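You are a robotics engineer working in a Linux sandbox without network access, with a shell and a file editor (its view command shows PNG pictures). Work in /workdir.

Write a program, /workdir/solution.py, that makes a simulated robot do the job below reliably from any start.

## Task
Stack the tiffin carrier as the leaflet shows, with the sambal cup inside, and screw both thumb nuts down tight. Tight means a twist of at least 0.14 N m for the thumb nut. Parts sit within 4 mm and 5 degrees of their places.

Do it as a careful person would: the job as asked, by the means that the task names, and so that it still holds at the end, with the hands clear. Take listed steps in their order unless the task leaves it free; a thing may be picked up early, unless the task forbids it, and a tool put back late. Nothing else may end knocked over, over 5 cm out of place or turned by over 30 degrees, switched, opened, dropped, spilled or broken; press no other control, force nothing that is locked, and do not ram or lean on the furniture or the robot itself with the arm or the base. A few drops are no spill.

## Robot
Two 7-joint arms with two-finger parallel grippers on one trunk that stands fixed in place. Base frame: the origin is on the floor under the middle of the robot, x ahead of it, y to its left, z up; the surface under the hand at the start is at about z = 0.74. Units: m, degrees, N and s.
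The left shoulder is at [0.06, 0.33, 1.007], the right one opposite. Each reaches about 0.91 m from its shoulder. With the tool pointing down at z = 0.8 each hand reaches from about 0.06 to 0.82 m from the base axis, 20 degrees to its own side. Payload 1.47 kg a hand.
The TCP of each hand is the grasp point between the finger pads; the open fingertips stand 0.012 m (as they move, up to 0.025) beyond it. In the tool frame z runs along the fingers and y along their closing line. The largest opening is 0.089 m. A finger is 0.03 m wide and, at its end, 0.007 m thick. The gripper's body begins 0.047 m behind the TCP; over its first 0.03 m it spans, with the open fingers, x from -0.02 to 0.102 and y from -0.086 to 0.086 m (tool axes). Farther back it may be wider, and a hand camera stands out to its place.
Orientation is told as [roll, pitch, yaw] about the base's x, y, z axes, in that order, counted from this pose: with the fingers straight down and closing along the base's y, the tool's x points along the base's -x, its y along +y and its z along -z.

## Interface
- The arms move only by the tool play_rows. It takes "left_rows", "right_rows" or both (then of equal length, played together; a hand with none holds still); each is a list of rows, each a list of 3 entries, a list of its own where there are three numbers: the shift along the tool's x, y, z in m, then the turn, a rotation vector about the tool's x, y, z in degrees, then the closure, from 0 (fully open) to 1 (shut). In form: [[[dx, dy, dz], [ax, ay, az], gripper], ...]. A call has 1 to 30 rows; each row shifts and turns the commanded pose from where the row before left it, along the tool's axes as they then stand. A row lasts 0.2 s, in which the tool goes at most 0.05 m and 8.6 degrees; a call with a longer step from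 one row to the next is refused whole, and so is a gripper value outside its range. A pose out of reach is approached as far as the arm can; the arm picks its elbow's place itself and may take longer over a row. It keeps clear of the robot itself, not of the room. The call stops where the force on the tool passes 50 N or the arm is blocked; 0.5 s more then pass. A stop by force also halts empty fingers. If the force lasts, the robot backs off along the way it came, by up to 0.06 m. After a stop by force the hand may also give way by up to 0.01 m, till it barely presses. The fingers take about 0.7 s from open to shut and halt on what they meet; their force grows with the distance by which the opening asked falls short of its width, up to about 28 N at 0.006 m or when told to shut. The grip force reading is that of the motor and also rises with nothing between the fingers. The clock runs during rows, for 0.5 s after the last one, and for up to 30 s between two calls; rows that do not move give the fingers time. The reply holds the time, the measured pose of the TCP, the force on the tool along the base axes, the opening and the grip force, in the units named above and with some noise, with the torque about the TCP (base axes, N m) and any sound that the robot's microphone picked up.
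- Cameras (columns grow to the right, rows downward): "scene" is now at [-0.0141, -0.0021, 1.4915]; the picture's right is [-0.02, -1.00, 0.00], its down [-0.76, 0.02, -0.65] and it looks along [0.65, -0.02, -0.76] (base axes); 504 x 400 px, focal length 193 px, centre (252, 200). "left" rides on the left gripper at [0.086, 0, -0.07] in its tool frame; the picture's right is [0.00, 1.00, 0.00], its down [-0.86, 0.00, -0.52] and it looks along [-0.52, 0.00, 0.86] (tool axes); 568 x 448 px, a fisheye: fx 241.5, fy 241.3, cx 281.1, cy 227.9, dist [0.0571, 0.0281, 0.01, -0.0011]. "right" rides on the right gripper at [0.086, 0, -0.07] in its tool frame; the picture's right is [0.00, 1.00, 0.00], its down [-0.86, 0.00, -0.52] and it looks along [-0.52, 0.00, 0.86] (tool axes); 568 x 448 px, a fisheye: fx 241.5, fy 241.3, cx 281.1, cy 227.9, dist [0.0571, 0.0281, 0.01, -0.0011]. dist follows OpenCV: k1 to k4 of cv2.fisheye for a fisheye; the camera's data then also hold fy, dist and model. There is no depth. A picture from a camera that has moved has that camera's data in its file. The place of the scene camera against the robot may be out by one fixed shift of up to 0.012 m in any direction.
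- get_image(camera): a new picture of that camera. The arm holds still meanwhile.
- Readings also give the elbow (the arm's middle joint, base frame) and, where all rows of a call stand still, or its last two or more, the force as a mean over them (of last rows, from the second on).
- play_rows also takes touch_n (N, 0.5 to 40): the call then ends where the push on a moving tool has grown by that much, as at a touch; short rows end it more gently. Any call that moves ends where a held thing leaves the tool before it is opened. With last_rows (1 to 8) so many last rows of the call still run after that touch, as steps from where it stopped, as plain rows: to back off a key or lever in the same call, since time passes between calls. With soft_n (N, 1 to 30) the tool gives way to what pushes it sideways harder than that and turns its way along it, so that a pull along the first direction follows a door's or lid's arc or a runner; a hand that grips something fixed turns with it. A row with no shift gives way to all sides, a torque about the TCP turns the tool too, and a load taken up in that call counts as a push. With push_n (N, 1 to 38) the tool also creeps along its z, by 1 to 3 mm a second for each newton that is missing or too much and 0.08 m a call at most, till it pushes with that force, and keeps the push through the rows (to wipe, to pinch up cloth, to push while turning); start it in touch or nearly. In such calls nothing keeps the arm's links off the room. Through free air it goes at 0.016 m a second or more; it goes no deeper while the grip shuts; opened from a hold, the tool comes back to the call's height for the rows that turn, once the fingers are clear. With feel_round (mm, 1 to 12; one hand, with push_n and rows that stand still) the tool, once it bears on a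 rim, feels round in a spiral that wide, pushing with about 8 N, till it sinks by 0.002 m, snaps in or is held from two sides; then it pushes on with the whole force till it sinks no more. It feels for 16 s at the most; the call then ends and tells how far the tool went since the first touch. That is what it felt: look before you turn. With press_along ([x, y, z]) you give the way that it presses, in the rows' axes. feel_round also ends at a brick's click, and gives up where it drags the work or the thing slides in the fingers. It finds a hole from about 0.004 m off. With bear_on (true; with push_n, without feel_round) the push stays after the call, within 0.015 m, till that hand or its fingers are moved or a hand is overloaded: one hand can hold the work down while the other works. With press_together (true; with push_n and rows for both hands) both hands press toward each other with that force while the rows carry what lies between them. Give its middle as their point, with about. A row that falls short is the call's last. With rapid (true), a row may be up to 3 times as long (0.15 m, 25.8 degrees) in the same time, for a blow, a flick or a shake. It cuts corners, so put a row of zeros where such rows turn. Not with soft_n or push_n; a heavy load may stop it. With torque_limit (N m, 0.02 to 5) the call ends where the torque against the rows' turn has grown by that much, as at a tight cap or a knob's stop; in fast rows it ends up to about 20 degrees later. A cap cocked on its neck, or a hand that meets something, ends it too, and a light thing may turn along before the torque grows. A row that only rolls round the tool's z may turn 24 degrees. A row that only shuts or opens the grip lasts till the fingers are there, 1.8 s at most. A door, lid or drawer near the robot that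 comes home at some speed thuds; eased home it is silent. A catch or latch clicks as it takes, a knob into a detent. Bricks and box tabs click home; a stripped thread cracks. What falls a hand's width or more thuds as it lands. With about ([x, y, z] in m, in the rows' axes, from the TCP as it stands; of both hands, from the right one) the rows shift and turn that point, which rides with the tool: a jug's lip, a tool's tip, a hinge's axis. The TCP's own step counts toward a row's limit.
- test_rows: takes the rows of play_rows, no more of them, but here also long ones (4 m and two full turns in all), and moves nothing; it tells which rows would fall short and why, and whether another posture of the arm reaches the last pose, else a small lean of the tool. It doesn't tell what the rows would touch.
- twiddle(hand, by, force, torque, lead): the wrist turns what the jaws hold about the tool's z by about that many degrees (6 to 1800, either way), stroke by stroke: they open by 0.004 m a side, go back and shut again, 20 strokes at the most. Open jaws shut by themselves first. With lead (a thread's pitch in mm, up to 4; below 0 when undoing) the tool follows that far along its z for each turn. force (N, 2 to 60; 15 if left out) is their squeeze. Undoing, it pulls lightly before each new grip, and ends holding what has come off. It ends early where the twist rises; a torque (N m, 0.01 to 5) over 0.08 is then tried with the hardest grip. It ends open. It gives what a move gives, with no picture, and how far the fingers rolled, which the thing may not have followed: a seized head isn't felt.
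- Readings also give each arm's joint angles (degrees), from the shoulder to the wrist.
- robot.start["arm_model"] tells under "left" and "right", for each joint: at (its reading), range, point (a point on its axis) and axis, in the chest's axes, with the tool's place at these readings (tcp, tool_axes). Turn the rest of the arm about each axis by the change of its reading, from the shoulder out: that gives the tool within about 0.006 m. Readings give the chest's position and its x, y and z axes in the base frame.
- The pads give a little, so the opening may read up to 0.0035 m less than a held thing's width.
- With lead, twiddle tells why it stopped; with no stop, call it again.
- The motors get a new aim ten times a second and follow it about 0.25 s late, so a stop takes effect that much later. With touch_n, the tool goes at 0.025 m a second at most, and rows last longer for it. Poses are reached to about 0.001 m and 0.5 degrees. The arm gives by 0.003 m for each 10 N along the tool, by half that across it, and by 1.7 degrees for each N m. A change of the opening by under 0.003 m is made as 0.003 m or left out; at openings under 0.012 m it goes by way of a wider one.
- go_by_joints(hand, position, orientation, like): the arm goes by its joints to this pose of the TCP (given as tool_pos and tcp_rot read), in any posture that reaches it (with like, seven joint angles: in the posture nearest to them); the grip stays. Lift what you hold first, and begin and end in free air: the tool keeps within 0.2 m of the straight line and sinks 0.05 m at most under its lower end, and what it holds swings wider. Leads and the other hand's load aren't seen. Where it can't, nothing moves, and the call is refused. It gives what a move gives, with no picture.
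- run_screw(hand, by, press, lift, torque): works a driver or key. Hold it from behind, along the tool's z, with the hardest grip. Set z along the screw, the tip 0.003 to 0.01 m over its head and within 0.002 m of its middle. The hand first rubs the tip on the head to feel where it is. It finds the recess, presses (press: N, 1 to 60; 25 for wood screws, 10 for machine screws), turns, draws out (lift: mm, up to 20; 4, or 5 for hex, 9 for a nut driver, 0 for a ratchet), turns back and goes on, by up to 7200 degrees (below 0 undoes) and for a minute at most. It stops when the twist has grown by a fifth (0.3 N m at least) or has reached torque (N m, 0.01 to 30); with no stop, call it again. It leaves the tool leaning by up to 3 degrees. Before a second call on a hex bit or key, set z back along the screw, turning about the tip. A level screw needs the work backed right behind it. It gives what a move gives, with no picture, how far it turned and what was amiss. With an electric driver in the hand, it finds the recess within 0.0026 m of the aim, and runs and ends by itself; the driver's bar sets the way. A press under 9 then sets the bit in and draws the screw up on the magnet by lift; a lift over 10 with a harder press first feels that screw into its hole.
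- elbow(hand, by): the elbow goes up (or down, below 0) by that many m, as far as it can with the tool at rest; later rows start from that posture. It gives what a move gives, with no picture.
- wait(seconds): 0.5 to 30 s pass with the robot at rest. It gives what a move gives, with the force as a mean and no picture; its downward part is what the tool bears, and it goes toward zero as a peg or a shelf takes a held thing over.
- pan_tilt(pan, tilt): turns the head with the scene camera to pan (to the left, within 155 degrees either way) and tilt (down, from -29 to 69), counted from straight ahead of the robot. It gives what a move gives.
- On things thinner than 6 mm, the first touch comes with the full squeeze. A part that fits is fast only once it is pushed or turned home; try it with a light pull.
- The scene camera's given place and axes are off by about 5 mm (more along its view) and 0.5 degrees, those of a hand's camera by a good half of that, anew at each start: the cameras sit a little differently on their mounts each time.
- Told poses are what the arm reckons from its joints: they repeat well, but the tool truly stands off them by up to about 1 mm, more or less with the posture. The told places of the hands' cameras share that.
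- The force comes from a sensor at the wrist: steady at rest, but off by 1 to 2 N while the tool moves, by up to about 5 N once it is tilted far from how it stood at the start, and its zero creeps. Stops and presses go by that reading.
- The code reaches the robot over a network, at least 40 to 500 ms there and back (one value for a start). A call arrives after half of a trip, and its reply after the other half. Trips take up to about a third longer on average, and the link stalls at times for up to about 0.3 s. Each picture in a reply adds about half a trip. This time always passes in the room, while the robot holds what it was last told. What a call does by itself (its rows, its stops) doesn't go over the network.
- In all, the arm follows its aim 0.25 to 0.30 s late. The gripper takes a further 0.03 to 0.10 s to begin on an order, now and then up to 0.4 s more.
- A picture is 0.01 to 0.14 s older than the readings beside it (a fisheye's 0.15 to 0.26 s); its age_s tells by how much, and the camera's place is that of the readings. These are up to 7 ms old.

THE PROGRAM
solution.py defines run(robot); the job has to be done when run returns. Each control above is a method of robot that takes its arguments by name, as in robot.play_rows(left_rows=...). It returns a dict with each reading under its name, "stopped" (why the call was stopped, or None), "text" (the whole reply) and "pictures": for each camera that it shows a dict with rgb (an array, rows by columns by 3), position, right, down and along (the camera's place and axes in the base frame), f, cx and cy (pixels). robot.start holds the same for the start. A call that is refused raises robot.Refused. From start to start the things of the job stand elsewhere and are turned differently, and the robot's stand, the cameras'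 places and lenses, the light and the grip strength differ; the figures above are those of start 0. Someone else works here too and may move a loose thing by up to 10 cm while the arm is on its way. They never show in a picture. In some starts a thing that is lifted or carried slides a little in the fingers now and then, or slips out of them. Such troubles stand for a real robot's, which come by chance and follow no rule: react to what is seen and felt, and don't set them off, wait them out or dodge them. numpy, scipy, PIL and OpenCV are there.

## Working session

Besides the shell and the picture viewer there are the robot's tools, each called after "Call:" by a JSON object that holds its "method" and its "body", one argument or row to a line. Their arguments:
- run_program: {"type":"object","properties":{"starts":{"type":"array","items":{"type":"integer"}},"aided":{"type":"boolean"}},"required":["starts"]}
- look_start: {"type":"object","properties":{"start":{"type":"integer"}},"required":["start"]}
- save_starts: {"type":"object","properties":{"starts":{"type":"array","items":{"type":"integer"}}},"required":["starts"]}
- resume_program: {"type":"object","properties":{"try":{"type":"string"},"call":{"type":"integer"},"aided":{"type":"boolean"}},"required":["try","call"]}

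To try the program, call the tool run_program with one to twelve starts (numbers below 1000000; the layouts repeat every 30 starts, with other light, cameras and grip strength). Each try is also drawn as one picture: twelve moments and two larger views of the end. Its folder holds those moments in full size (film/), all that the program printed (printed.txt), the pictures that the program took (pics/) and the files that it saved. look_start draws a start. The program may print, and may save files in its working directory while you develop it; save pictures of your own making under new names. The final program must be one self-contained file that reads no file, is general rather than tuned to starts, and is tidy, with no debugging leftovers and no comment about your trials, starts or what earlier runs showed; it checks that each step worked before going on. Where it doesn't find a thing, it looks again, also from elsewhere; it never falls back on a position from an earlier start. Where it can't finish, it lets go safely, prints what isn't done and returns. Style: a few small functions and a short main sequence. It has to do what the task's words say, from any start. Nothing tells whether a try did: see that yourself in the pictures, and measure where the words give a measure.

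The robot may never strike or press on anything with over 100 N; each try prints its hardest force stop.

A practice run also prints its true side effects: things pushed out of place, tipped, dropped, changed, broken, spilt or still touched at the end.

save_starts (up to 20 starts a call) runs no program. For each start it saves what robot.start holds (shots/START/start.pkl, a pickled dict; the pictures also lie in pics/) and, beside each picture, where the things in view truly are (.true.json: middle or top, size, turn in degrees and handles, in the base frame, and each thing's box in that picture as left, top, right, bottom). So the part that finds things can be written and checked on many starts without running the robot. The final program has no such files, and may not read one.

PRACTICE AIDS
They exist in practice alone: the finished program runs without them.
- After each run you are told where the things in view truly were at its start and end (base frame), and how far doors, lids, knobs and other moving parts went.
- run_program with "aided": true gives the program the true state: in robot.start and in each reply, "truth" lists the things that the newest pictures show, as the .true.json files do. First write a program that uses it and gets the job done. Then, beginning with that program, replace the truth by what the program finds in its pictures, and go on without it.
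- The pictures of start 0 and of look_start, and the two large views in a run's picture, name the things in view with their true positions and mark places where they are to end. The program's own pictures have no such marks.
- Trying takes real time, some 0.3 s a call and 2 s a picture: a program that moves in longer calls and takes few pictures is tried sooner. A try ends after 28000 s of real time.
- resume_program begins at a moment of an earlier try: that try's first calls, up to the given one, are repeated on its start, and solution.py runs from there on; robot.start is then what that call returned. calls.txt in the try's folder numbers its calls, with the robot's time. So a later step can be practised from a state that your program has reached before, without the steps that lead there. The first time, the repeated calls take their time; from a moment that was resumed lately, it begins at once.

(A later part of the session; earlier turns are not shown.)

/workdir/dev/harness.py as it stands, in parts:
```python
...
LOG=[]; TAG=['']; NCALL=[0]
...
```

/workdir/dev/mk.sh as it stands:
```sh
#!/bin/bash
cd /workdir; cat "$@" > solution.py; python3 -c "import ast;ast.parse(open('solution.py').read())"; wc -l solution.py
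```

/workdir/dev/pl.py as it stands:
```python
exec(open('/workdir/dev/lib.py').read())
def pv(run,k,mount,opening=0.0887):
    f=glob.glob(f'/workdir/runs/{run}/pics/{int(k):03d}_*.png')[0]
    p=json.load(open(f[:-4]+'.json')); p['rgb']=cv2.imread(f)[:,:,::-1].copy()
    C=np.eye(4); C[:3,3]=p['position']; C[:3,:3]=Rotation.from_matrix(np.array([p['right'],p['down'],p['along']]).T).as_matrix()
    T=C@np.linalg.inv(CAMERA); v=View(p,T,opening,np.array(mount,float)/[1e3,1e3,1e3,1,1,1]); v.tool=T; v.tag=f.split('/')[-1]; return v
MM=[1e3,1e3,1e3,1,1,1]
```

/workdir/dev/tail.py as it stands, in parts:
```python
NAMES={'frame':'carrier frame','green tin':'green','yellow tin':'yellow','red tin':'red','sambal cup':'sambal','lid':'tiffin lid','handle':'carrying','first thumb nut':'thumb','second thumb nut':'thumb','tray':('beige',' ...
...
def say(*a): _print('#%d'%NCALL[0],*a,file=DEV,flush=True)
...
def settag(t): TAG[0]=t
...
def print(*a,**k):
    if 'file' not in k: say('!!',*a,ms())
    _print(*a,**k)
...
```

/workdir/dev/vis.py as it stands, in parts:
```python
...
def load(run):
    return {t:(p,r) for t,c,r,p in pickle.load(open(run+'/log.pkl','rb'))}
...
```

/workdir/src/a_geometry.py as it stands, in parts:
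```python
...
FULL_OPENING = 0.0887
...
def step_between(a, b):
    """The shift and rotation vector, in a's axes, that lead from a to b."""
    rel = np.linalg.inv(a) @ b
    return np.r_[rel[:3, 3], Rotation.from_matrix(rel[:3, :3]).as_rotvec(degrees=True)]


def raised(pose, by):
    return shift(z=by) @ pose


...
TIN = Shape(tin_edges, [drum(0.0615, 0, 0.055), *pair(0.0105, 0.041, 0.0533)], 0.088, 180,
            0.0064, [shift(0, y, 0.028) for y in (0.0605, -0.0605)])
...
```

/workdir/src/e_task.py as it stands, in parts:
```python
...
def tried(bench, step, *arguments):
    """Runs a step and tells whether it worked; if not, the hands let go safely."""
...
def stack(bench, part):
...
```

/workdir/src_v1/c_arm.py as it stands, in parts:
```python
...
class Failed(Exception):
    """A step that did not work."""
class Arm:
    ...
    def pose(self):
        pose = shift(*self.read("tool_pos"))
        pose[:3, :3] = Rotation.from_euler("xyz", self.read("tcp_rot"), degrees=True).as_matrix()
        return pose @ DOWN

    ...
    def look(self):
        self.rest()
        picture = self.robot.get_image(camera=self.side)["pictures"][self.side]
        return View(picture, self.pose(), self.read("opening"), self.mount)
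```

```bash
cd /workdir && for s in 1013 1014; do echo == $s; grep -B6 -A22 -m1 '!!' runs/040_start$s/dev.txt | grep -vE "found (frame|tray)"; done
```

```text
== 1013
#243  lower True [ 0.8 -0.1 -1.  -0.1 -0.1 -0.1] [0.  0.2 0.3]
#254  inspect 45insp right (569.4 79.5 740.0 y-176.4 t0.0) err(-0.6 -0.5 0.0 y0.6) [0.37, 0.46]
#254 seated lid [-0.7 -0.  -1.2  0.3 -0.2  0. ] [0.63] t 495.2
#257  see handle 46take (564.2 -235.4 744.0 y92.1 t0.0) err(-0.8 0.6 0.0 y0.1) [0.8]
#261  see handle 47take (564.6 -235.7 744.0 y92.2 t0.0) err(-0.4 0.3 0.0 y0.2) [0.87]
#266  took handle right (0.0 -0.0 51.0 y180.0 t0.0) 0.0168
#267 !! Trouble: stopped in row 1 (right hand): the held thing left the tool; the commanded pose is now the measured one []
#278  inspect 49insp right (569.7 79.2 740.0 y-176.6 t0.0) err(-0.3 -0.8 0.0 y0.4) [0.5, 0.27]
#278 !! Trouble: the handle does not sit in its place [-0.12]
#291  found handle (565.5 -234.9 741.3 y93.6 t0.0) err(-0.5 1.1 -2.7 y0.6)
#291  found first thumb nut (533.3 384.7 742.8 y-0.0 t0.0) err(-0.7 0.7 -1.2 y0.0)
#291  found second thumb nut (544.7 214.1 742.2 y-0.0 t0.0) err(0.7 -0.9 -1.8 y0.0)
#294  see handle 54take (565.4 -236.0 744.0 y93.4 t0.0) err(-0.6 0.0 0.0 y0.4) [0.81]
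#298  see handle 55take (566.2 -236.5 744.0 y93.5 t0.0) err(0.2 -0.5 0.0 y0.5) [0.85]
#304  took handle right (0.0 -0.0 51.0 y180.0 t0.0) 0.0168
#307  inhand 56hand [-0.   0.4 -2.3  1.1  0.7 -0.5] err(-1.3 -0.7 -1.9 y-0.1) [0.67]
#312  inhand 57hand [ 0.2 -0.7  1.4  0.2 -0.5  0.4] err(-0.1 -0.5 0.6 y-0.4) [0.48]
#316  lower True [-0.3 -0.1 -0.6  0.2  0.   0.2] [-0.3 -0.1  0.3]
#326  inspect 59insp right (569.7 79.5 740.0 y-176.4 t0.0) err(-0.3 -0.5 0.0 y0.6) [0.23, 0.51]
#326 seated handle [ 0.2 -0.1 -0.7  0.3 -0.2 -0. ] [0.67] t 661.5
#334  inspect 61insp left (569.7 79.9 740.0 y-177.1 t0.0) err(-0.3 -0.1 0.0 y-0.1) [0.5, 0.42]
#337  see first thumb nut 62take (533.5 384.8 744.0 y3.7 t0.0) err(-0.5 0.8 0.0 y0.0) [0.77]
#341  see first thumb nut 63take (534.4 384.8 744.0 y3.8 t0.0) err(0.4 0.8 0.0 y0.0) [0.75]
#346  took first thumb nut left (0.0 -0.0 29.7 y180.0 t0.0) 0.0281
#349  inhand 64hand [-0.   0.1 -0.4  0.   0.1  0. ] err(1.3 0.0 -0.7 y0.0) [0.56]
#354  inhand 65hand [-0.1 -0.1  0.4 -0.1 -0.1  0. ] err(0.7 0.0 -0.5 y0.0) [0.37]
== 1014
#210 seated sambal cup [-0.9  1.2 -0.8  0.7 -0.1 -0. ] [0.79] t 470.4
#218  inspect 39insp right (572.1 63.1 740.0 y99.4 t0.0) err(0.1 -0.9 0.0 y-0.6) [0.67, 0.46]
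#221  see lid 40take (697.6 -128.6 744.0 y-0.3 t0.0) err(0.6 0.4 0.0 y0.0) [0.74]
#225  see lid 41take (697.8 -129.1 744.0 y-0.2 t0.0) err(0.8 -0.1 0.0 y0.0) [0.62]
#231  took lid right (0.0 0.0 43.5 y-150.0 t0.0) 0.0497
#234  inhand 42hand [-0.7 -0.1 -1.   0.  -0.  -0. ] err(0.1 -0.4 -0.6 y0.0) [0.5]
#235 !! Trouble: stopped in row 6 (right hand): the held thing left the tool; the commanded pose is now the measured one []
#245  inspect 44insp right (572.1 63.0 740.0 y99.4 t0.0) err(0.1 -1.0 0.0 y-0.6) [0.67, 0.46]
#245 !! Trouble: the lid does not sit in its place [0.38]
#258  found lid (695.1 -124.4 744.3 y-0.0 t0.0) err(0.1 -0.4 0.3 y0.0)
#258  found handle (553.3 -242.6 742.9 y86.4 t0.0) err(0.3 0.4 -1.1 y-0.6)
#258  found first thumb nut (580.4 538.7 742.2 y-0.0 t0.0) err(1.4 -0.3 2.2 y0.0)
#258  found second thumb nut (533.3 242.3 742.2 y-0.0 t0.0) err(0.3 -0.7 -1.8 y0.0)
#261  see lid 49take (694.7 -123.3 744.0 y-0.3 t0.0) err(-0.3 0.7 0.0 y0.0) [0.72]
#265  see lid 50take (695.4 -124.1 744.0 y-0.2 t0.0) err(0.4 -0.1 0.0 y0.0) [0.78]
#270  took lid right (0.0 -0.0 43.5 y180.0 t0.0) 0.0492
#273  inhand 51hand [-0.9 -0.1 -1.   0.  -0.   0. ] err(0.5 -0.3 -0.9 y0.0) [0.6]
#278  inhand 52hand [-0.1 -0.   0.   0.1  0.4 -0. ] err(-0.1 -0.1 -0.5 y0.0) [0.52]
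#282  lower True [ 1.1  0.2 -0.9 -0.1 -0.2 -0.2] [ 0.  -0.2  0.7]
#293  inspect 54insp right (572.0 63.2 740.0 y99.5 t0.0) err(-0.0 -0.8 0.0 y-0.5) [0.46, 0.53]
#293 seated lid [ 0.2 -1.2 -0.8 -0.1  0.1  0. ] [0.68] t 679.7
#296  see handle 55take (553.2 -243.0 744.0 y86.3 t0.0) err(0.2 -0.0 0.0 y-0.7) [0.79]
#300  see handle 56take (553.6 -243.3 744.0 y86.5 t0.0) err(0.6 -0.3 0.0 y-0.5) [0.85]
#306  took handle right (0.0 -0.0 51.0 y180.0 t0.0) 0.0168
#309  inhand 57hand [-0.4 -0.4  0.9 -1.1  0.8 -0.5] err(0.2 -0.5 0.7 y-1.0) [0.65]
#314  inhand 58hand [ 0.1 -0.3 -2.5  0.2 -0.4  0.2] err(-0.1 0.3 0.2 y-0.3) [0.67]
```

```bash
cd /workdir && cat dev/drop.py; cat dev/inject.py | head -60; grep -hE "DROP|!!" runs/036_start30*/dev.txt runs/036_start311/dev.txt | cut -c1-200 | head -70
```

```text
def tinfo(part):
    L=[t for t in SPY[0].truth or [] if t['name'].startswith(NAMES[part.name])]
    return min(L,key=lambda t:np.hypot(*(np.array(t['centre'][:2])-part.pose[:2,3]))) if L else None
def drop(bench,part,k):
    arm=bench.arm_for(part)
    take(bench,[arm],part,[part.pose],0.06,(0,8,16))
    arm.move(raised(arm.pose(),0.03))
    step=step_between(arm.pose(),raised(arm.pose(),0.035))
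    c=float(1-(part.shape.width+0.012)/FULL_OPENING)
    rows=[[list(map(float,step[:3])),[0,0,0],1.0 if i<1+k%2 else c] for i in range(6)]
    arm.load=None; arm.closure=c
    arm.reading=arm.robot.play_rows(**{arm.side+'_rows':rows})
    arm.grip(FULL_OPENING); arm.reading=arm.robot.wait(seconds=2); settag('drop'); arm.look()
    t=tinfo(part)
    if t is None: say('DROP',part.name,'gone'); return False
    say('DROP',part.name,LOG[-1],'moved',(np.array(t['centre'][:2])-part.pose[:2,3]).round(3),'tilt',t['tilt'],t['foot_top_z'],t['yaw'])
    part.pose=shift(*t['centre'][:2],t['foot_top_z'][0])@spin(z=t['yaw'])
    return t['tilt']<5
def assemble(bench):
    search(bench,[bench.frame]+bench.loose())
    for part in [bench.parts[5],bench.parts[3],*bench.nuts,bench.parts[4],bench.parts[2]]:
        for k in range(5 if part.shape in (HANDLE,CUP) else 2):
            try:
                if not drop(bench,part,k): break
            except Failed as e:
                say('DROP fail',part.name,e); [let_go(a) for a in bench.arms]; break
    tried(bench,search,bench.loose())
_lower=lower; OFF={}
def lower(arm,part,held,seat):
    if part.name not in OFF:
        rng=np.random.default_rng(int(abs(seat[0,3])*1e7)%100000); a=rng.uniform(0,6.283)
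        r={NUT:0.002,HANDLE:0.0015}.get(part.shape,0); OFF[part.name]=(shift(r*np.cos(a),r*np.sin(a)))
        if r: say(' inject',part.name,(OFF[part.name][:2,3]*1e3).round(1))
    return _lower(arm,part,held,OFF[part.name]@seat)
#35 DROP handle 6drop moved [0.003 0.003] tilt 0 [0.744, 0.794] -84.0
#54 DROP handle 9drop moved [-0.041 -0.002] tilt 88 [0.744, 0.772] -83.0
#74 DROP sambal cup 12drop moved [0.003 0.   ] tilt 0 [0.744, 0.778] -177.0
#93 DROP sambal cup 15drop moved [-0.001 -0.009] tilt 0 [0.744, 0.778] -177.0
#112 DROP sambal cup 18drop moved [0.001 0.002] tilt 0 [0.744, 0.778] -176.0
#130 DROP sambal cup 21drop moved [0.006 0.003] tilt 0 [0.744, 0.778] -176.0
#148 DROP sambal cup 24drop moved [-0.001  0.005] tilt 0 [0.744, 0.778] -176.0
#149 DROP fail first thumb nut stopped in row 2 (left hand): the arm was blocked (forearm on something outside); the commanded pose is now the measured one
#150 DROP fail second thumb nut stopped in row 2 (left hand): the arm was blocked (forearm on something outside); the commanded pose is now the measured one
#151 DROP fail lid stopped in row 2 (left hand): the arm was blocked (forearm on something outside); the commanded pose is now the measured one
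#152 DROP fail red tin stopped in row 2 (left hand): the arm was blocked (forearm on something outside); the commanded pose is now the measured one
#180 !! Not done: put on the green tin, put on the yellow tin, put on the red tin, put on the sambal cup, put on the lid, put on the handle, put on the first thumb nut, put on the second thumb nut, ti
#35 DROP handle 6drop moved [ 0.042 -0.005] tilt 97 [0.739, 0.77] -95.0
#55 DROP sambal cup 9drop moved [-0.002  0.003] tilt 0 [0.744, 0.778] 179.0
#73 DROP sambal cup 12drop moved [-0.005  0.003] tilt 0 [0.744, 0.778] 177.0
#92 DROP sambal cup 15drop moved [0.006 0.001] tilt 0 [0.744, 0.778] 172.0
#110 DROP sambal cup 18drop moved [0.    0.022] tilt 0 [0.744, 0.778] 161.0
#129 DROP sambal cup 21drop moved [ 0.004 -0.001] tilt 0 [0.744, 0.778] 172.0
#148 DROP first thumb nut 24drop moved [0.002 0.002] tilt 0 [0.744, 0.76] -180.0
#166 DROP first thumb nut 27drop moved [0.033 0.002] tilt 90 [0.739, 0.777] -52.0
#185 DROP second thumb nut 30drop moved [-0. -0.] tilt 0 [0.744, 0.76] -179.0
#204 DROP second thumb nut 33drop moved [-0.004  0.001] tilt 0 [0.744, 0.76] -179.0
#224 DROP lid 36drop moved [-0.    -0.002] tilt 0 [0.744, 0.776] -178.0
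#244 DROP lid 39drop moved [-0.001 -0.001] tilt 0 [0.744, 0.776] -180.0
#264 DROP red tin 42drop moved [ 0.003 -0.013] tilt 2 [0.744, 0.806] 0.0
#284 DROP red tin 45drop moved [ 0.006 -0.033] tilt 7 [0.743, 0.816] 0.0
#311 !! Not done: put on the green tin, put on the yellow tin, put on the red tin, put on the sambal cup, put on the lid, put on the handle, put on the first thumb nut, put on the second thumb nut, ti
#29 DROP fail handle the fingers do not close on the handle
#53 DROP sambal cup 8drop moved [-0.001 -0.   ] tilt 0 [0.744, 0.778] 180.0
#71 DROP sambal cup 11drop moved [-0.002  0.001] tilt 0 [0.744, 0.778] 180.0
#90 DROP sambal cup 14drop moved [0.002 0.   ] tilt 0 [0.744, 0.778] 179.0
#108 DROP sambal cup 17drop moved [-0.  0.] tilt 0 [0.744, 0.778] 177.0
#127 DROP sambal cup 20drop moved [ 0.002 -0.001] tilt 0 [0.744, 0.778] 174.0
#146 DROP first thumb nut 23drop moved [-0.002 -0.01 ] tilt 0 [0.744, 0.76] 175.0
#165 DROP first thumb nut 26drop moved [0.006 0.01 ] tilt 0 [0.744, 0.76] 168.0
#184 DROP second thumb nut 29drop moved [0.001 0.   ] tilt 0 [0.74, 0.756] -92.0
#203 DROP second thumb nut 32drop moved [ 0.002 -0.   ] tilt 0 [0.74, 0.756] -96.0
#223 DROP lid 35drop moved [-0.005 -0.001] tilt 0 [0.744, 0.776] 178.0
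#242 DROP lid 38drop moved [-0.005 -0.   ] tilt 0 [0.744, 0.776] 178.0
#255 DROP fail red tin the fingers do not go round the red tin
#285 !! Not done: put on the green tin, put on the yellow tin, put on the red tin, put on the sambal cup, put on the lid, put on the handle, put on the first thumb nut, put on the second thumb nut, ti
#42 DROP handle 8drop moved [ 0.    -0.001] tilt 0 [0.744, 0.794] -85.0
#61 DROP handle 11drop moved [-0.003 -0.001] tilt 0 [0.744, 0.794] -89.0
#79 DROP handle 14drop moved [ 0.001 -0.   ] tilt 0 [0.744, 0.794] -92.0
#97 DROP handle 17drop moved [-0.    -0.001] tilt 0 [0.744, 0.794] -95.0
#116 DROP handle 20drop moved [ 0.003 -0.   ] tilt 0 [0.744, 0.794] -97.0
#135 DROP sambal cup 23drop moved [-0.002  0.001] tilt 0 [0.744, 0.778] -177.0
#154 DROP sambal cup 26drop moved [-0.005 -0.004] tilt 0 [0.744, 0.778] -177.0
#173 DROP sambal cup 29drop moved [0.003 0.   ] tilt 0 [0.744, 0.778] -177.0
#192 DROP sambal cup 32drop moved [-0.008  0.005] tilt 0 [0.744, 0.778] 179.0
#211 DROP sambal cup 35drop moved [-0.003  0.003] tilt 0 [0.744, 0.778] 166.0
#230 DROP first thumb nut 38drop moved [-0.004 -0.   ] tilt 0 [0.744, 0.76] -177.0
#248 DROP first thumb nut 41drop moved [-0.001  0.013] tilt 0 [0.744, 0.76] -167.0
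#267 DROP second thumb nut 44drop moved [ 0.004 -0.002] tilt 0 [0.74, 0.756] -178.0
#286 DROP second thumb nut 47drop moved [-0.002  0.001] tilt 0 [0.74, 0.756] -180.0
#306 DROP lid 50drop moved [-0.002 -0.002] tilt 0 [0.744, 0.776] -175.0
#325 DROP lid 53drop moved [-0.003 -0.001] tilt 0 [0.744, 0.776] -174.0
#344 DROP red tin 56drop moved [-0.006 -0.015] tilt 2 [0.743, 0.806] 8.0
#362 DROP red tin 59drop moved [-0.003  0.021] tilt 0 [0.744, 0.802] 5.0
#382 !! Not done: put on the green tin, put on the yellow tin, put on the red tin, put on the sambal cup, put on the lid, put on the handle, put on the first thumb nut, put on the second thumb nut, ti
```

```bash
cd /workdir && cat > dev/drop2.py <<'E'

_mih=measure_in_hand; DROPPED=set()
def tinfo(part):
    L=[t for t in SPY[0].truth or [] if t['name'].startswith(NAMES[part.name])]
    return min(L,key=lambda t:np.hypot(*(np.array(t['centre'][:2])-part.pose[:2,3]))) if L else None
def measure_in_hand(arm,part,held):
    if part.name in DROPPED or part.shape is not TIN: return _mih(arm,part,held)
    DROPPED.add(part.name); k=int(abs(part.pose[0,3])*1e6)%2
    step=step_between(arm.pose(),raised(arm.pose(),0.035))
    c=float(1-(part.shape.width+0.012)/FULL_OPENING)
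    rows=[[list(map(float,step[:3])),[0,0,0],1.0 if i<1+k else c] for i in range(6)]
    arm.load=None; arm.closure=c
    arm.reading=arm.robot.play_rows(**{arm.side+'_rows':rows})
    arm.reading=arm.robot.wait(seconds=2); settag('drop'); arm.look()
    t=tinfo(part)
    if t: say('DROP',part.name,LOG[-1],'moved',(np.array(t['centre'][:2])-part.pose[:2,3]).round(3),'tilt',t['tilt'],t['foot_top_z'],t['yaw'])
    raise Failed('dropped')
def assemble(bench):
    if not any(tried(bench, prepare) for _ in range(3)):
        raise Failed("the parts are not ready to be stacked")
    for part in bench.parts[:3]:
        stack(bench, part)
E
dev/mk.sh src/*.py dev/harness.py dev/drop2.py dev/tail.py
```

```text
1216 solution.py
```

Call:
{"method": "run_program", "body": {
  "starts": [312,313,316,319,328,303],
  "aided": true
}}

```text
start 312: the program ran to its end; ended at 982 s after 362 calls; force stops 0; side effects: none; picture: runs/041_start312/film.png
truly, at the start (base frame, m): carrier frame middle [0.612, -0.063, 0.847], turned 57.0 degrees; green tiffin tin middle [0.663, -0.42, 0.773], turned 1.0 degrees; yellow tiffin tin middle [0.665, 0.295, 0.773], turned 0.0 degrees; red tiffin tin middle [0.665, 0.145, 0.773], turned 0.0 degrees; sambal cup middle [0.545, 0.22, 0.761], turned -180.0 degrees; tiffin lid middle [0.685, -0.277, 0.76], turned -179.0 degrees; carrying handle middle [0.529, -0.375, 0.769], turned 101.0 degrees; thumb nut middle [0.492, 0.389, 0.748], turned -70.0 degrees; thumb nut middle [0.516, 0.087, 0.752], turned -19.0 degrees; beige tray middle [0.63, 0.22, 0.747], turned -90.0 degrees; cream tray middle [0.632, -0.353, 0.747], turned -89.0 degrees
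truly, at the end (base frame, m): carrier frame middle [0.583, -0.036, 0.847], turned 56.0 degrees; green tiffin tin middle [0.584, -0.036, 0.774], turned 56.0 degrees; yellow tiffin tin middle [0.668, 0.344, 0.78], turned 0.0 degrees; red tiffin tin middle [0.665, 0.145, 0.773], turned 0.0 degrees; sambal cup middle [0.545, 0.22, 0.761], turned -180.0 degrees; tiffin lid middle [0.686, -0.27, 0.76], turned -179.0 degrees; carrying handle middle [0.529, -0.375, 0.769], turned 101.0 degrees; thumb nut middle [0.492, 0.389, 0.748], turned -70.0 degrees; thumb nut middle [0.516, 0.087, 0.752], turned -19.0 degrees; cream tray middle [0.632, -0.353, 0.747], turned -89.0 degrees; beige tray middle [0.63, 0.22, 0.747], turned -90.0 degrees
truly, parts that move: hall door lever turns from 0 (shut) to 40 (open) degrees: -0 at the start, -0 to -0 on the way, -0 at the end
Trouble: dropped
Trouble: the green tin does not sit in its place
Trouble: dropped
Trouble: the yellow tin does not sit in its place
Trouble: the yellow tin is not where it was seen
Trouble: the yellow tin does not sit in its place
Trouble: the yellow tin is not where it was seen
Trouble: the yellow tin does not sit in its place
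Trouble: the yellow tin is not where it was seen
Trouble: the yellow tin does not sit in its place
Trouble: the yellow tin is not where it was seen
Trouble: the yellow tin does not sit in its place
Trouble: the yellow tin is not where it was seen
Trouble: the yellow tin does not sit in its place
Trouble: the yellow tin is not on the carrier
Not done: put on the yellow tin, put on the red tin, put on the sambal cup, put on the lid, put on the handle, put on the first thumb nut, put on the second thumb nut, tighten the first thumb nut, tighten the second thumb nut

start 313: the program ran to its end; ended at 750 s after 274 calls; force stops 0; side effects: none; picture: runs/041_start313/film.png
truly, at the start (base frame, m): carrier frame middle [0.668, -0.008, 0.847], turned -86.0 degrees; green tiffin tin middle [0.71, -0.363, 0.773], turned -3.0 degrees; yellow tiffin tin middle [0.708, 0.34, 0.773], turned 3.0 degrees; red tiffin tin middle [0.715, 0.19, 0.773], turned 3.0 degrees; sambal cup middle [0.592, 0.26, 0.761], turned -177.0 degrees; tiffin lid middle [0.743, -0.222, 0.76], turned 177.0 degrees; carrying handle middle [0.59, -0.268, 0.769], turned -93.0 degrees; thumb nut middle [0.578, 0.344, 0.752], turned -177.0 degrees; thumb nut middle [0.586, 0.174, 0.752], turned -177.0 degrees; beige tray middle [0.677, 0.264, 0.747], turned -87.0 degrees; cream tray middle [0.684, -0.293, 0.747], turned -93.0 degrees
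truly, at the end (base frame, m): carrier frame middle [0.593, 0.004, 0.847], turned -104.0 degrees; green tiffin tin middle [0.701, -0.39, 0.778], turned -9.0 degrees; yellow tiffin tin middle [0.708, 0.34, 0.773], turned 3.0 degrees; red tiffin tin middle [0.715, 0.19, 0.773], turned 3.0 degrees; sambal cup middle [0.592, 0.26, 0.761], turned -177.0 degrees; tiffin lid middle [0.743, -0.222, 0.76], turned 177.0 degrees; carrying handle middle [0.59, -0.268, 0.769], turned -93.0 degrees; thumb nut middle [0.578, 0.344, 0.752], turned -177.0 degrees; thumb nut middle [0.586, 0.174, 0.752], turned -177.0 degrees; cream tray middle [0.684, -0.294, 0.747], turned -93.0 degrees; beige tray middle [0.677, 0.264, 0.747], turned -87.0 degrees
truly, parts that move: hall door lever turns from 0 (shut) to 40 (open) degrees: -0 at the start, -0 to -0 on the way, -0 at the end
Trouble: dropped
Trouble: the green tin does not sit in its place
Trouble: the green tin is not where it was seen
Trouble: the green tin does not sit in its place
Trouble: the green tin is not where it was seen
Trouble: the green tin does not sit in its place
Trouble: the green tin is not where it was seen
Trouble: the green tin does not sit in its place
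Trouble: the green tin is not where it was seen
Trouble: the green tin does not sit in its place
Trouble: the green tin is not where it was seen
Trouble: the green tin does not sit in its place
Trouble: the green tin is not on the carrier
Not done: put on the green tin, put on the yellow tin, put on the red tin, put on the sambal cup, put on the lid, put on the handle, put on the first thumb nut, put on the second thumb nut, tighten the first thumb nut, tighten the second thumb nut

start 316: the program ran to its end; ended at 992 s after 366 calls; force stops 0; side effects: none; picture: runs/041_start316/film.png
truly, at the start (base frame, m): carrier frame middle [0.599, 0.1, 0.847], turned 103.0 degrees; green tiffin tin middle [0.66, -0.268, 0.773], turned 0.0 degrees; yellow tiffin tin middle [0.664, 0.447, 0.773], turned -2.0 degrees; red tiffin tin middle [0.659, 0.297, 0.773], turned -2.0 degrees; sambal cup middle [0.542, 0.376, 0.761], turned 178.0 degrees; tiffin lid middle [0.685, -0.125, 0.76], turned 180.0 degrees; carrying handle middle [0.535, -0.18, 0.769], turned -90.0 degrees; thumb nut middle [0.534, 0.461, 0.752], turned 178.0 degrees; thumb nut middle [0.535, 0.26, 0.752], turned 175.0 degrees; beige tray middle [0.627, 0.373, 0.747], turned -92.0 degrees; cream tray middle [0.63, -0.2, 0.747], turned -90.0 degrees
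truly, at the end (base frame, m): carrier frame middle [0.565, 0.064, 0.847], turned 101.0 degrees; green tiffin tin middle [0.565, 0.063, 0.774], turned -79.0 degrees; yellow tiffin tin middle [0.66, 0.486, 0.779], turned 0.0 degrees; red tiffin tin middle [0.659, 0.297, 0.773], turned -2.0 degrees; sambal cup middle [0.542, 0.376, 0.761], turned 178.0 degrees; tiffin lid middle [0.689, -0.119, 0.76], turned 180.0 degrees; carrying handle middle [0.535, -0.18, 0.769], turned -90.0 degrees; thumb nut middle [0.534, 0.461, 0.752], turned 178.0 degrees; thumb nut middle [0.535, 0.26, 0.752], turned 175.0 degrees; beige tray middle [0.627, 0.373, 0.747], turned -92.0 degrees; cream tray middle [0.63, -0.199, 0.747], turned -90.0 degrees
truly, parts that move: hall door lever turns from 0 (shut) to 40 (open) degrees: -0 at the start, -0 to -0 on the way, -0 at the end
Trouble: dropped
Trouble: the green tin does not sit in its place
Trouble: dropped
Trouble: the yellow tin does not sit in its place
Trouble: the yellow tin is not where it was seen
Trouble: the yellow tin does not sit in its place
Trouble: the yellow tin is not where it was seen
Trouble: the yellow tin does not sit in its place
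Trouble: the yellow tin is not where it was seen
Trouble: the yellow tin does not sit in its place
Trouble: the yellow tin is not where it was seen
Trouble: the yellow tin does not sit in its place
Trouble: the yellow tin is not where it was seen
Trouble: the yellow tin does not sit in its place
Trouble: the yellow tin is not on the carrier
Not done: put on the yellow tin, put on the red tin, put on the sambal cup, put on the lid, put on the handle, put on the first thumb nut, put on the second thumb nut, tighten the first thumb nut, tighten the second thumb nut

start 319: the program ran to its end; ended at 1301 s after 467 calls; force stops 0; side effects: none; picture: runs/041_start319/film.png
truly, at the start (base frame, m): carrier frame middle [0.595, 0.015, 0.847], turned -98.0 degrees; green tiffin tin middle [0.61, -0.318, 0.773], turned 0.0 degrees; yellow tiffin tin middle [0.606, 0.384, 0.773], turned 1.0 degrees; red tiffin tin middle [0.609, 0.234, 0.773], turned 1.0 degrees; sambal cup middle [0.488, 0.307, 0.761], turned -179.0 degrees; tiffin lid middle [0.635, -0.175, 0.76], turned 180.0 degrees; carrying handle middle [0.485, -0.23, 0.769], turned -90.0 degrees; thumb nut middle [0.476, 0.392, 0.752], turned -179.0 degrees; thumb nut middle [0.479, 0.222, 0.752], turned -179.0 degrees; beige tray middle [0.573, 0.309, 0.747], turned -89.0 degrees; cream tray middle [0.58, -0.25, 0.747], turned -90.0 degrees
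truly, at the end (base frame, m): carrier frame middle [0.595, 0.015, 0.847], turned -98.0 degrees; green tiffin tin middle [0.595, 0.014, 0.774], turned -98.0 degrees; yellow tiffin tin middle [0.595, 0.015, 0.826], turned 82.0 degrees; red tiffin tin middle [0.596, 0.015, 0.878], turned -98.0 degrees; sambal cup middle [0.488, 0.307, 0.761], turned -179.0 degrees; tiffin lid middle [0.639, -0.161, 0.762], turned 179.0 degrees; carrying handle middle [0.485, -0.23, 0.769], turned -90.0 degrees; thumb nut middle [0.476, 0.392, 0.752], turned -179.0 degrees; thumb nut middle [0.479, 0.222, 0.752], turned -179.0 degrees; beige tray middle [0.573, 0.309, 0.747], turned -89.0 degrees; cream tray middle [0.58, -0.25, 0.747], turned -90.0 degrees
Trouble: dropped
Trouble: the green tin does not sit in its place
Trouble: dropped
Trouble: the yellow tin does not sit in its place
Trouble: the yellow tin is not where it was seen
Trouble: the yellow tin does not sit in its place
Trouble: the yellow tin is not where it was seen
Trouble: the yellow tin does not sit in its place
Trouble: the yellow tin is not where it was seen
Trouble: the yellow tin does not sit in its place
Trouble: dropped
Trouble: the red tin does not sit in its place
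Not done: put on the sambal cup, put on the lid, put on the handle, put on the first thumb nut, put on the second thumb nut, tighten the first thumb nut, tighten the second thumb nut

start 328: the program ran to its end; ended at 763 s after 344 calls; force stops 0; side effects: none; picture: runs/041_start328/film.png
truly, at the start (base frame, m): carrier frame middle [0.56, -0.117, 0.847], turned -80.0 degrees; green tiffin tin middle [0.627, -0.473, 0.773], turned 2.0 degrees; yellow tiffin tin middle [0.615, 0.245, 0.773], turned 0.0 degrees; red tiffin tin middle [0.615, 0.095, 0.773], turned 0.0 degrees; sambal cup middle [0.495, 0.17, 0.761], turned 180.0 degrees; tiffin lid middle [0.646, -0.329, 0.76], turned -178.0 degrees; carrying handle middle [0.498, -0.39, 0.769], turned -88.0 degrees; thumb nut middle [0.644, 0.338, 0.748], turned 12.0 degrees; thumb nut middle [0.498, 0.038, 0.752], turned -90.0 degrees; beige tray middle [0.58, 0.17, 0.747], turned -90.0 degrees; cream tray middle [0.594, -0.406, 0.747], turned -88.0 degrees
truly, at the end (base frame, m): carrier frame middle [0.539, -0.081, 0.847], turned -138.0 degrees; green tiffin tin middle [0.54, -0.082, 0.774], turned 42.0 degrees; yellow tiffin tin middle [0.54, -0.082, 0.826], turned 42.0 degrees; red tiffin tin middle [0.54, -0.082, 0.878], turned 42.0 degrees; sambal cup middle [0.495, 0.17, 0.761], turned 180.0 degrees; tiffin lid middle [0.647, -0.32, 0.76], turned -176.0 degrees; carrying handle middle [0.498, -0.39, 0.769], turned -88.0 degrees; thumb nut middle [0.644, 0.338, 0.748], turned 12.0 degrees; thumb nut middle [0.498, 0.038, 0.752], turned -90.0 degrees; beige tray middle [0.58, 0.17, 0.747], turned -90.0 degrees; cream tray middle [0.594, -0.406, 0.747], turned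 -88.0 degrees; tiffin leaflet middle [0.853, 0.142, 0.873], turned -84.0 degrees
truly, parts that move: hall door lever turns from 0 (shut) to 40 (open) degrees: -0 at the start, -0 to -0 on the way, -0 at the end
Trouble: dropped
Trouble: the green tin does not sit in its place
Trouble: dropped
Trouble: the yellow tin does not sit in its place
Trouble: dropped
Trouble: the red tin does not sit in its place
Trouble: the red tin is not where it was seen
Trouble: the red tin does not sit in its place
Not done: put on the sambal cup, put on the lid, put on the handle, put on the first thumb nut, put on the second thumb nut, tighten the first thumb nut, tighten the second thumb nut

start 303: the program ran to its end; ended at 666 s after 302 calls; force stops 0; side effects: none; picture: runs/041_start303/film.png
truly, at the start (base frame, m): carrier frame middle [0.649, -0.058, 0.847], turned 133.0 degrees; green tiffin tin middle [0.722, -0.415, 0.773], turned -4.0 degrees; yellow tiffin tin middle [0.712, 0.295, 0.773], turned 1.0 degrees; red tiffin tin middle [0.714, 0.145, 0.773], turned 1.0 degrees; sambal cup middle [0.593, 0.219, 0.761], turned -179.0 degrees; tiffin lid middle [0.755, -0.274, 0.76], turned 176.0 degrees; carrying handle middle [0.602, -0.319, 0.769], turned -94.0 degrees; thumb nut middle [0.582, 0.304, 0.752], turned -179.0 degrees; thumb nut middle [0.584, 0.134, 0.752], turned -179.0 degrees; beige tray middle [0.678, 0.22, 0.747], turned -89.0 degrees; cream tray middle [0.696, -0.345, 0.747], turned -94.0 degrees
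truly, at the end (base frame, m): carrier frame middle [0.585, -0.015, 0.847], turned 41.0 degrees; green tiffin tin middle [0.586, -0.016, 0.774], turned 41.0 degrees; yellow tiffin tin middle [0.585, -0.016, 0.826], turned 41.0 degrees; red tiffin tin middle [0.586, -0.015, 0.878], turned 41.0 degrees; sambal cup middle [0.593, 0.219, 0.761], turned -179.0 degrees; tiffin lid middle [0.755, -0.274, 0.76], turned 176.0 degrees; carrying handle middle [0.602, -0.32, 0.769], turned -94.0 degrees; thumb nut middle [0.582, 0.304, 0.752], turned -179.0 degrees; thumb nut middle [0.584, 0.134, 0.752], turned -179.0 degrees; beige tray middle [0.678, 0.22, 0.747], turned -89.0 degrees; cream tray middle [0.696, -0.345, 0.747], turned -94.0 degrees; hall door lever middle [0.189, 0.572, 1.021], turned to -0.0 degrees (shut 0.0, open 40.0)
truly, parts that move: hall door lever turns from 0 (shut) to 40 (open) degrees: -0 at the start, -0 to -0 on the way, -0 at the end
Trouble: dropped
Trouble: the green tin does not sit in its place
Trouble: dropped
Trouble: the yellow tin does not sit in its place
Trouble: dropped
Trouble: the red tin does not sit in its place
Not done: put on the sambal cup, put on the lid, put on the handle, put on the first thumb nut, put on the second thumb nut, tighten the first thumb nut, tighten the second thumb nut
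```

```bash
cd /workdir; for s in 312 313 316 319 328 303; do echo == $s; grep -E "DROP|not where|found (green|yellow|red)|see (green|yellow|red)|took (green|yellow|red)" runs/041_start$s/dev.txt | grep -E "DROP|not where" | cut -c1-170; done; grep -A40 "DROP yellow" runs/041_start312/dev.txt | grep -E "yellow|!!" | cut -c1-150 | head -20
```

```text
== 312
#77 DROP green tin 14drop moved [0.003 0.029] tilt 0 [0.744, 0.802] 2.0
#167 DROP yellow tin 33drop moved [0.002 0.049] tilt 8 [0.743, 0.817] 0.0
#200 !! Trouble: the yellow tin is not where it was seen [0.31]
#241 !! Trouble: the yellow tin is not where it was seen [0.32]
#270 !! Trouble: the yellow tin is not where it was seen [0.33]
#305 !! Trouble: the yellow tin is not where it was seen [0.32]
#334 !! Trouble: the yellow tin is not where it was seen [0.32]
== 313
#78 DROP green tin 14drop moved [ 0.013 -0.047] tilt 6 [0.742, 0.814] -9.0
#121 !! Trouble: the green tin is not where it was seen [0.35]
#151 !! Trouble: the green tin is not where it was seen [0.37]
#186 !! Trouble: the green tin is not where it was seen [0.35]
#216 !! Trouble: the green tin is not where it was seen [0.34]
#251 !! Trouble: the green tin is not where it was seen [0.37]
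== 316
#77 DROP green tin 14drop moved [-0.004  0.027] tilt 0 [0.744, 0.802] 1.0
#176 DROP yellow tin 35drop moved [-0.004  0.039] tilt 7 [0.743, 0.816] 0.0
#207 !! Trouble: the yellow tin is not where it was seen [0.35]
#243 !! Trouble: the yellow tin is not where it was seen [0.36]
#272 !! Trouble: the yellow tin is not where it was seen [0.17]
#308 !! Trouble: the yellow tin is not where it was seen [0.35]
#337 !! Trouble: the yellow tin is not where it was seen [0.36]
== 319
#56 DROP green tin 12drop moved [-0.007  0.037] tilt 0 [0.744, 0.802] -3.0
#165 DROP yellow tin 35drop moved [0.004 0.021] tilt 6 [0.743, 0.813] 0.0
#216 !! Trouble: the yellow tin is not where it was seen [0.37]
#265 !! Trouble: the yellow tin is not where it was seen [0.3]
#314 !! Trouble: the yellow tin is not where it was seen [0.35]
#409 DROP red tin 98drop moved [-0.     0.051] tilt 0 [0.744, 0.802] -1.0
== 328
#78 DROP green tin 14drop moved [-0.011  0.032] tilt 1 [0.743, 0.805] -5.0
#176 DROP yellow tin 35drop moved [-0.002  0.021] tilt 6 [0.743, 0.813] -1.0
#266 DROP red tin 54drop moved [0.005 0.026] tilt 0 [0.744, 0.802] -2.0
#291 !! Trouble: the red tin is not where it was seen [0.0]
== 303
#77 DROP green tin 14drop moved [-0.002 -0.018] tilt 2 [0.744, 0.806] -4.0
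#174 DROP yellow tin 35drop moved [0.005 0.028] tilt 6 [0.743, 0.814] 0.0
#250 DROP red tin 50drop moved [0.008 0.02 ] tilt 0 [0.744, 0.802] -3.0
#167 DROP yellow tin 33drop moved [0.002 0.049] tilt 8 [0.743, 0.817] 0.0
#167 !! Trouble: dropped []
#177 !! Trouble: the yellow tin does not sit in its place [-0.04]
#192  found yellow tin (667.6 340.5 746.7 y-0.2 t0.0) err(-0.4 -3.5 3.7 y-0.2)
#196  see yellow tin 40take (665.9 344.6 744.0 y-2.0 t0.0) err(-2.1 0.6 1.0 y-2.0) [0.61]
#200 !! Trouble: the yellow tin is not where it was seen [0.31]
#208 !! Trouble: the yellow tin does not sit in its place [-0.02]
#233  found yellow tin (668.4 341.7 745.6 y0.1 t0.0) err(0.4 -2.3 2.6 y0.1)
#237  see yellow tin 52take (666.5 343.3 744.0 y-1.3 t0.0) err(-1.5 -0.7 1.0 y-1.3) [0.59]
#241 !! Trouble: the yellow tin is not where it was seen [0.32]
```

```bash
cd /workdir && cat dev/t46.py | head -40; cat dev/lib.py | head -40; python3 - <<'E'
import pickle
f=open('/workdir/runs/041_start312/log.pkl','rb')
for i in range(42):
    e=pickle.load(f)
print(e[0],e[1],[t for t in e[5] if 'yellow' in t['name']])
E
nproc
```

```text
exec(open('/workdir/dev/pl.py').read())
for f in 'c_arm','d_find','e_task': exec(open(f'/workdir/src/{f}.py').read())
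from multiprocessing import Pool
def job(r):
    D=load2(r); L=[v for v in D.values() if 'search' in v.tag][:2]; f=[];h=[]
    for v in L:
        c=(0.56,0.22 if v.side=='left' else -0.22)
        f+=[s[0] for s in sightings(FALLEN,v,c)]; h+=[s[0] for s in sightings(HANDLE,v,c)]
    return r.split('/')[-1],round(max(f),2),round(max(h),2)
if __name__=='__main__':
    V=[pv('034_start1013',k,[0]*6) for k in (338,344,348,352)]
    D=load2('036_start300'); V+=[D[k] for k in ('9drop','26search','28search','30search')]
    D=load2('036_start303'); V+=[D[k] for k in ('6drop','47search','49search','51search')]
    for v in V: print(v.tag,sorted([round(float(s[0]),2) for s in sightings(FALLEN,v,(0.56,-0.25))])[::-1][:3])
    runs=sorted(glob.glob('/workdir/runs/02[79]_*')+glob.glob('/workdir/runs/03[01]_*'))
    with Pool(2) as p: R=p.map(job,runs)
    print([(a[4:],float(b),float(c)) for a,b,c in R])
import glob,pickle,json,time,sys
exec(open('/workdir/src/a_geometry.py').read()); exec(open('/workdir/src/b_vision.py').read())
np.set_printoptions(precision=4,suppress=True,linewidth=200)
def toolpose(r,h):
    T=shift(*r[h+'_tool_pos']); T[:3,:3]=Rotation.from_euler('xyz',r[h+'_tcp_rot'],degrees=True).as_matrix(); return T@DOWN
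def mkview(p,r,h,mount=None):
    T=toolpose(r,h); return View(p,T,r[h+'_opening'],np.zeros(6) if mount is None else mount)
def loadlog(run,mounts=None):
    mounts=mounts or {'left':np.zeros(6),'right':np.zeros(6)}
    return {t:mkview(p,r,c,mounts[c]) for t,c,r,p in pickle.load(open(run+'/log.pkl','rb')) if c!='scene'}
def draw(v,items,size=500,crop=True,solids=(),text=''):
    S=[v.edges_of(s,T,solids) for s,T in items]; uv=np.concatenate([s[2] for s in S]+[np.zeros((0,2))]); dk=np.concatenate([s[1] for s in S]+[np.zeros(0,bool)])
    lo,hi=(np.maximum(uv.min(0)-14,0),np.minimum(uv.max(0)+14,[567,447])) if crop and len(uv) else (np.zeros(2),np.array([567,447.]))
    sc=size/max(hi-lo); A=np.array([[-sc,0,sc*hi[0]],[0,-sc,sc*hi[1]]])
    im=cv2.warpAffine(np.ascontiguousarray(v.picture['rgb'][:,:,::-1]),A,(size,size if crop else int(size*448/568)),flags=cv2.INTER_CUBIC)
    for q,d in zip((hi-uv)*sc,dk): cv2.circle(im,(int(q[0]*16),int(q[1]*16)),13,(0,0,255) if d else (255,0,255),-1,cv2.LINE_AA,4)
    cv2.putText(im,text,(3,14),0,.45,(0,255,255),1,cv2.LINE_AA); return im
def grid(ims,n):
    H=max(i.shape[0] for i in ims); W=max(i.shape[1] for i in ims)
    ims=[cv2.copyMakeBorder(i,0,H-i.shape[0],0,W-i.shape[1],0) for i in ims]
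    while len(ims)%n: ims.append(ims[0]*0)
    return np.vstack([np.hstack(ims[i:i+n]) for i in range(0,len(ims),n)])
def load2(run,same_mount=False):
    D={}; run=sorted(glob.glob(f'/workdir/runs/{run}*'),key=len)[0] if '/' not in str(run) else run
    with open(run+'/log.pkl','rb') as f:
        while True:
            try: t,c,r,p,m,tr,n=pickle.load(f)
            except EOFError: break
            v=mkview(p,r,c,m); v.tool=toolpose(r,c); v.truth=tr; v.call=n; v.side=c; v.r=r; v.tag=t; D[t]=v
    return D
def raw(v,sc=1,text=None):
    im=cv2.resize(np.ascontiguousarray(v.picture['rgb'][::-1,::-1,::-1]),None,fx=sc,fy=sc,interpolation=cv2.INTER_AREA if sc<1 else cv2.INTER_CUBIC)
    cv2.putText(im,text or v.tag,(3,14),0,.45,(0,255,255),1,cv2.LINE_AA); return im
def P(T): return '(%.1f %.1f %.1f y%.1f t%.1f)'%(*(T[:3,3]*1000),heading(T),tilt(T))
41take left [{'name': 'yellow tiffin tin', 'centre': [0.668, 0.344, 0.78], 'size': [0.176, 0.125, 0.058], 'yaw': 0.0, 'tilt': 8, 'foot_top_z': [0.743, 0.817]}]
2
```

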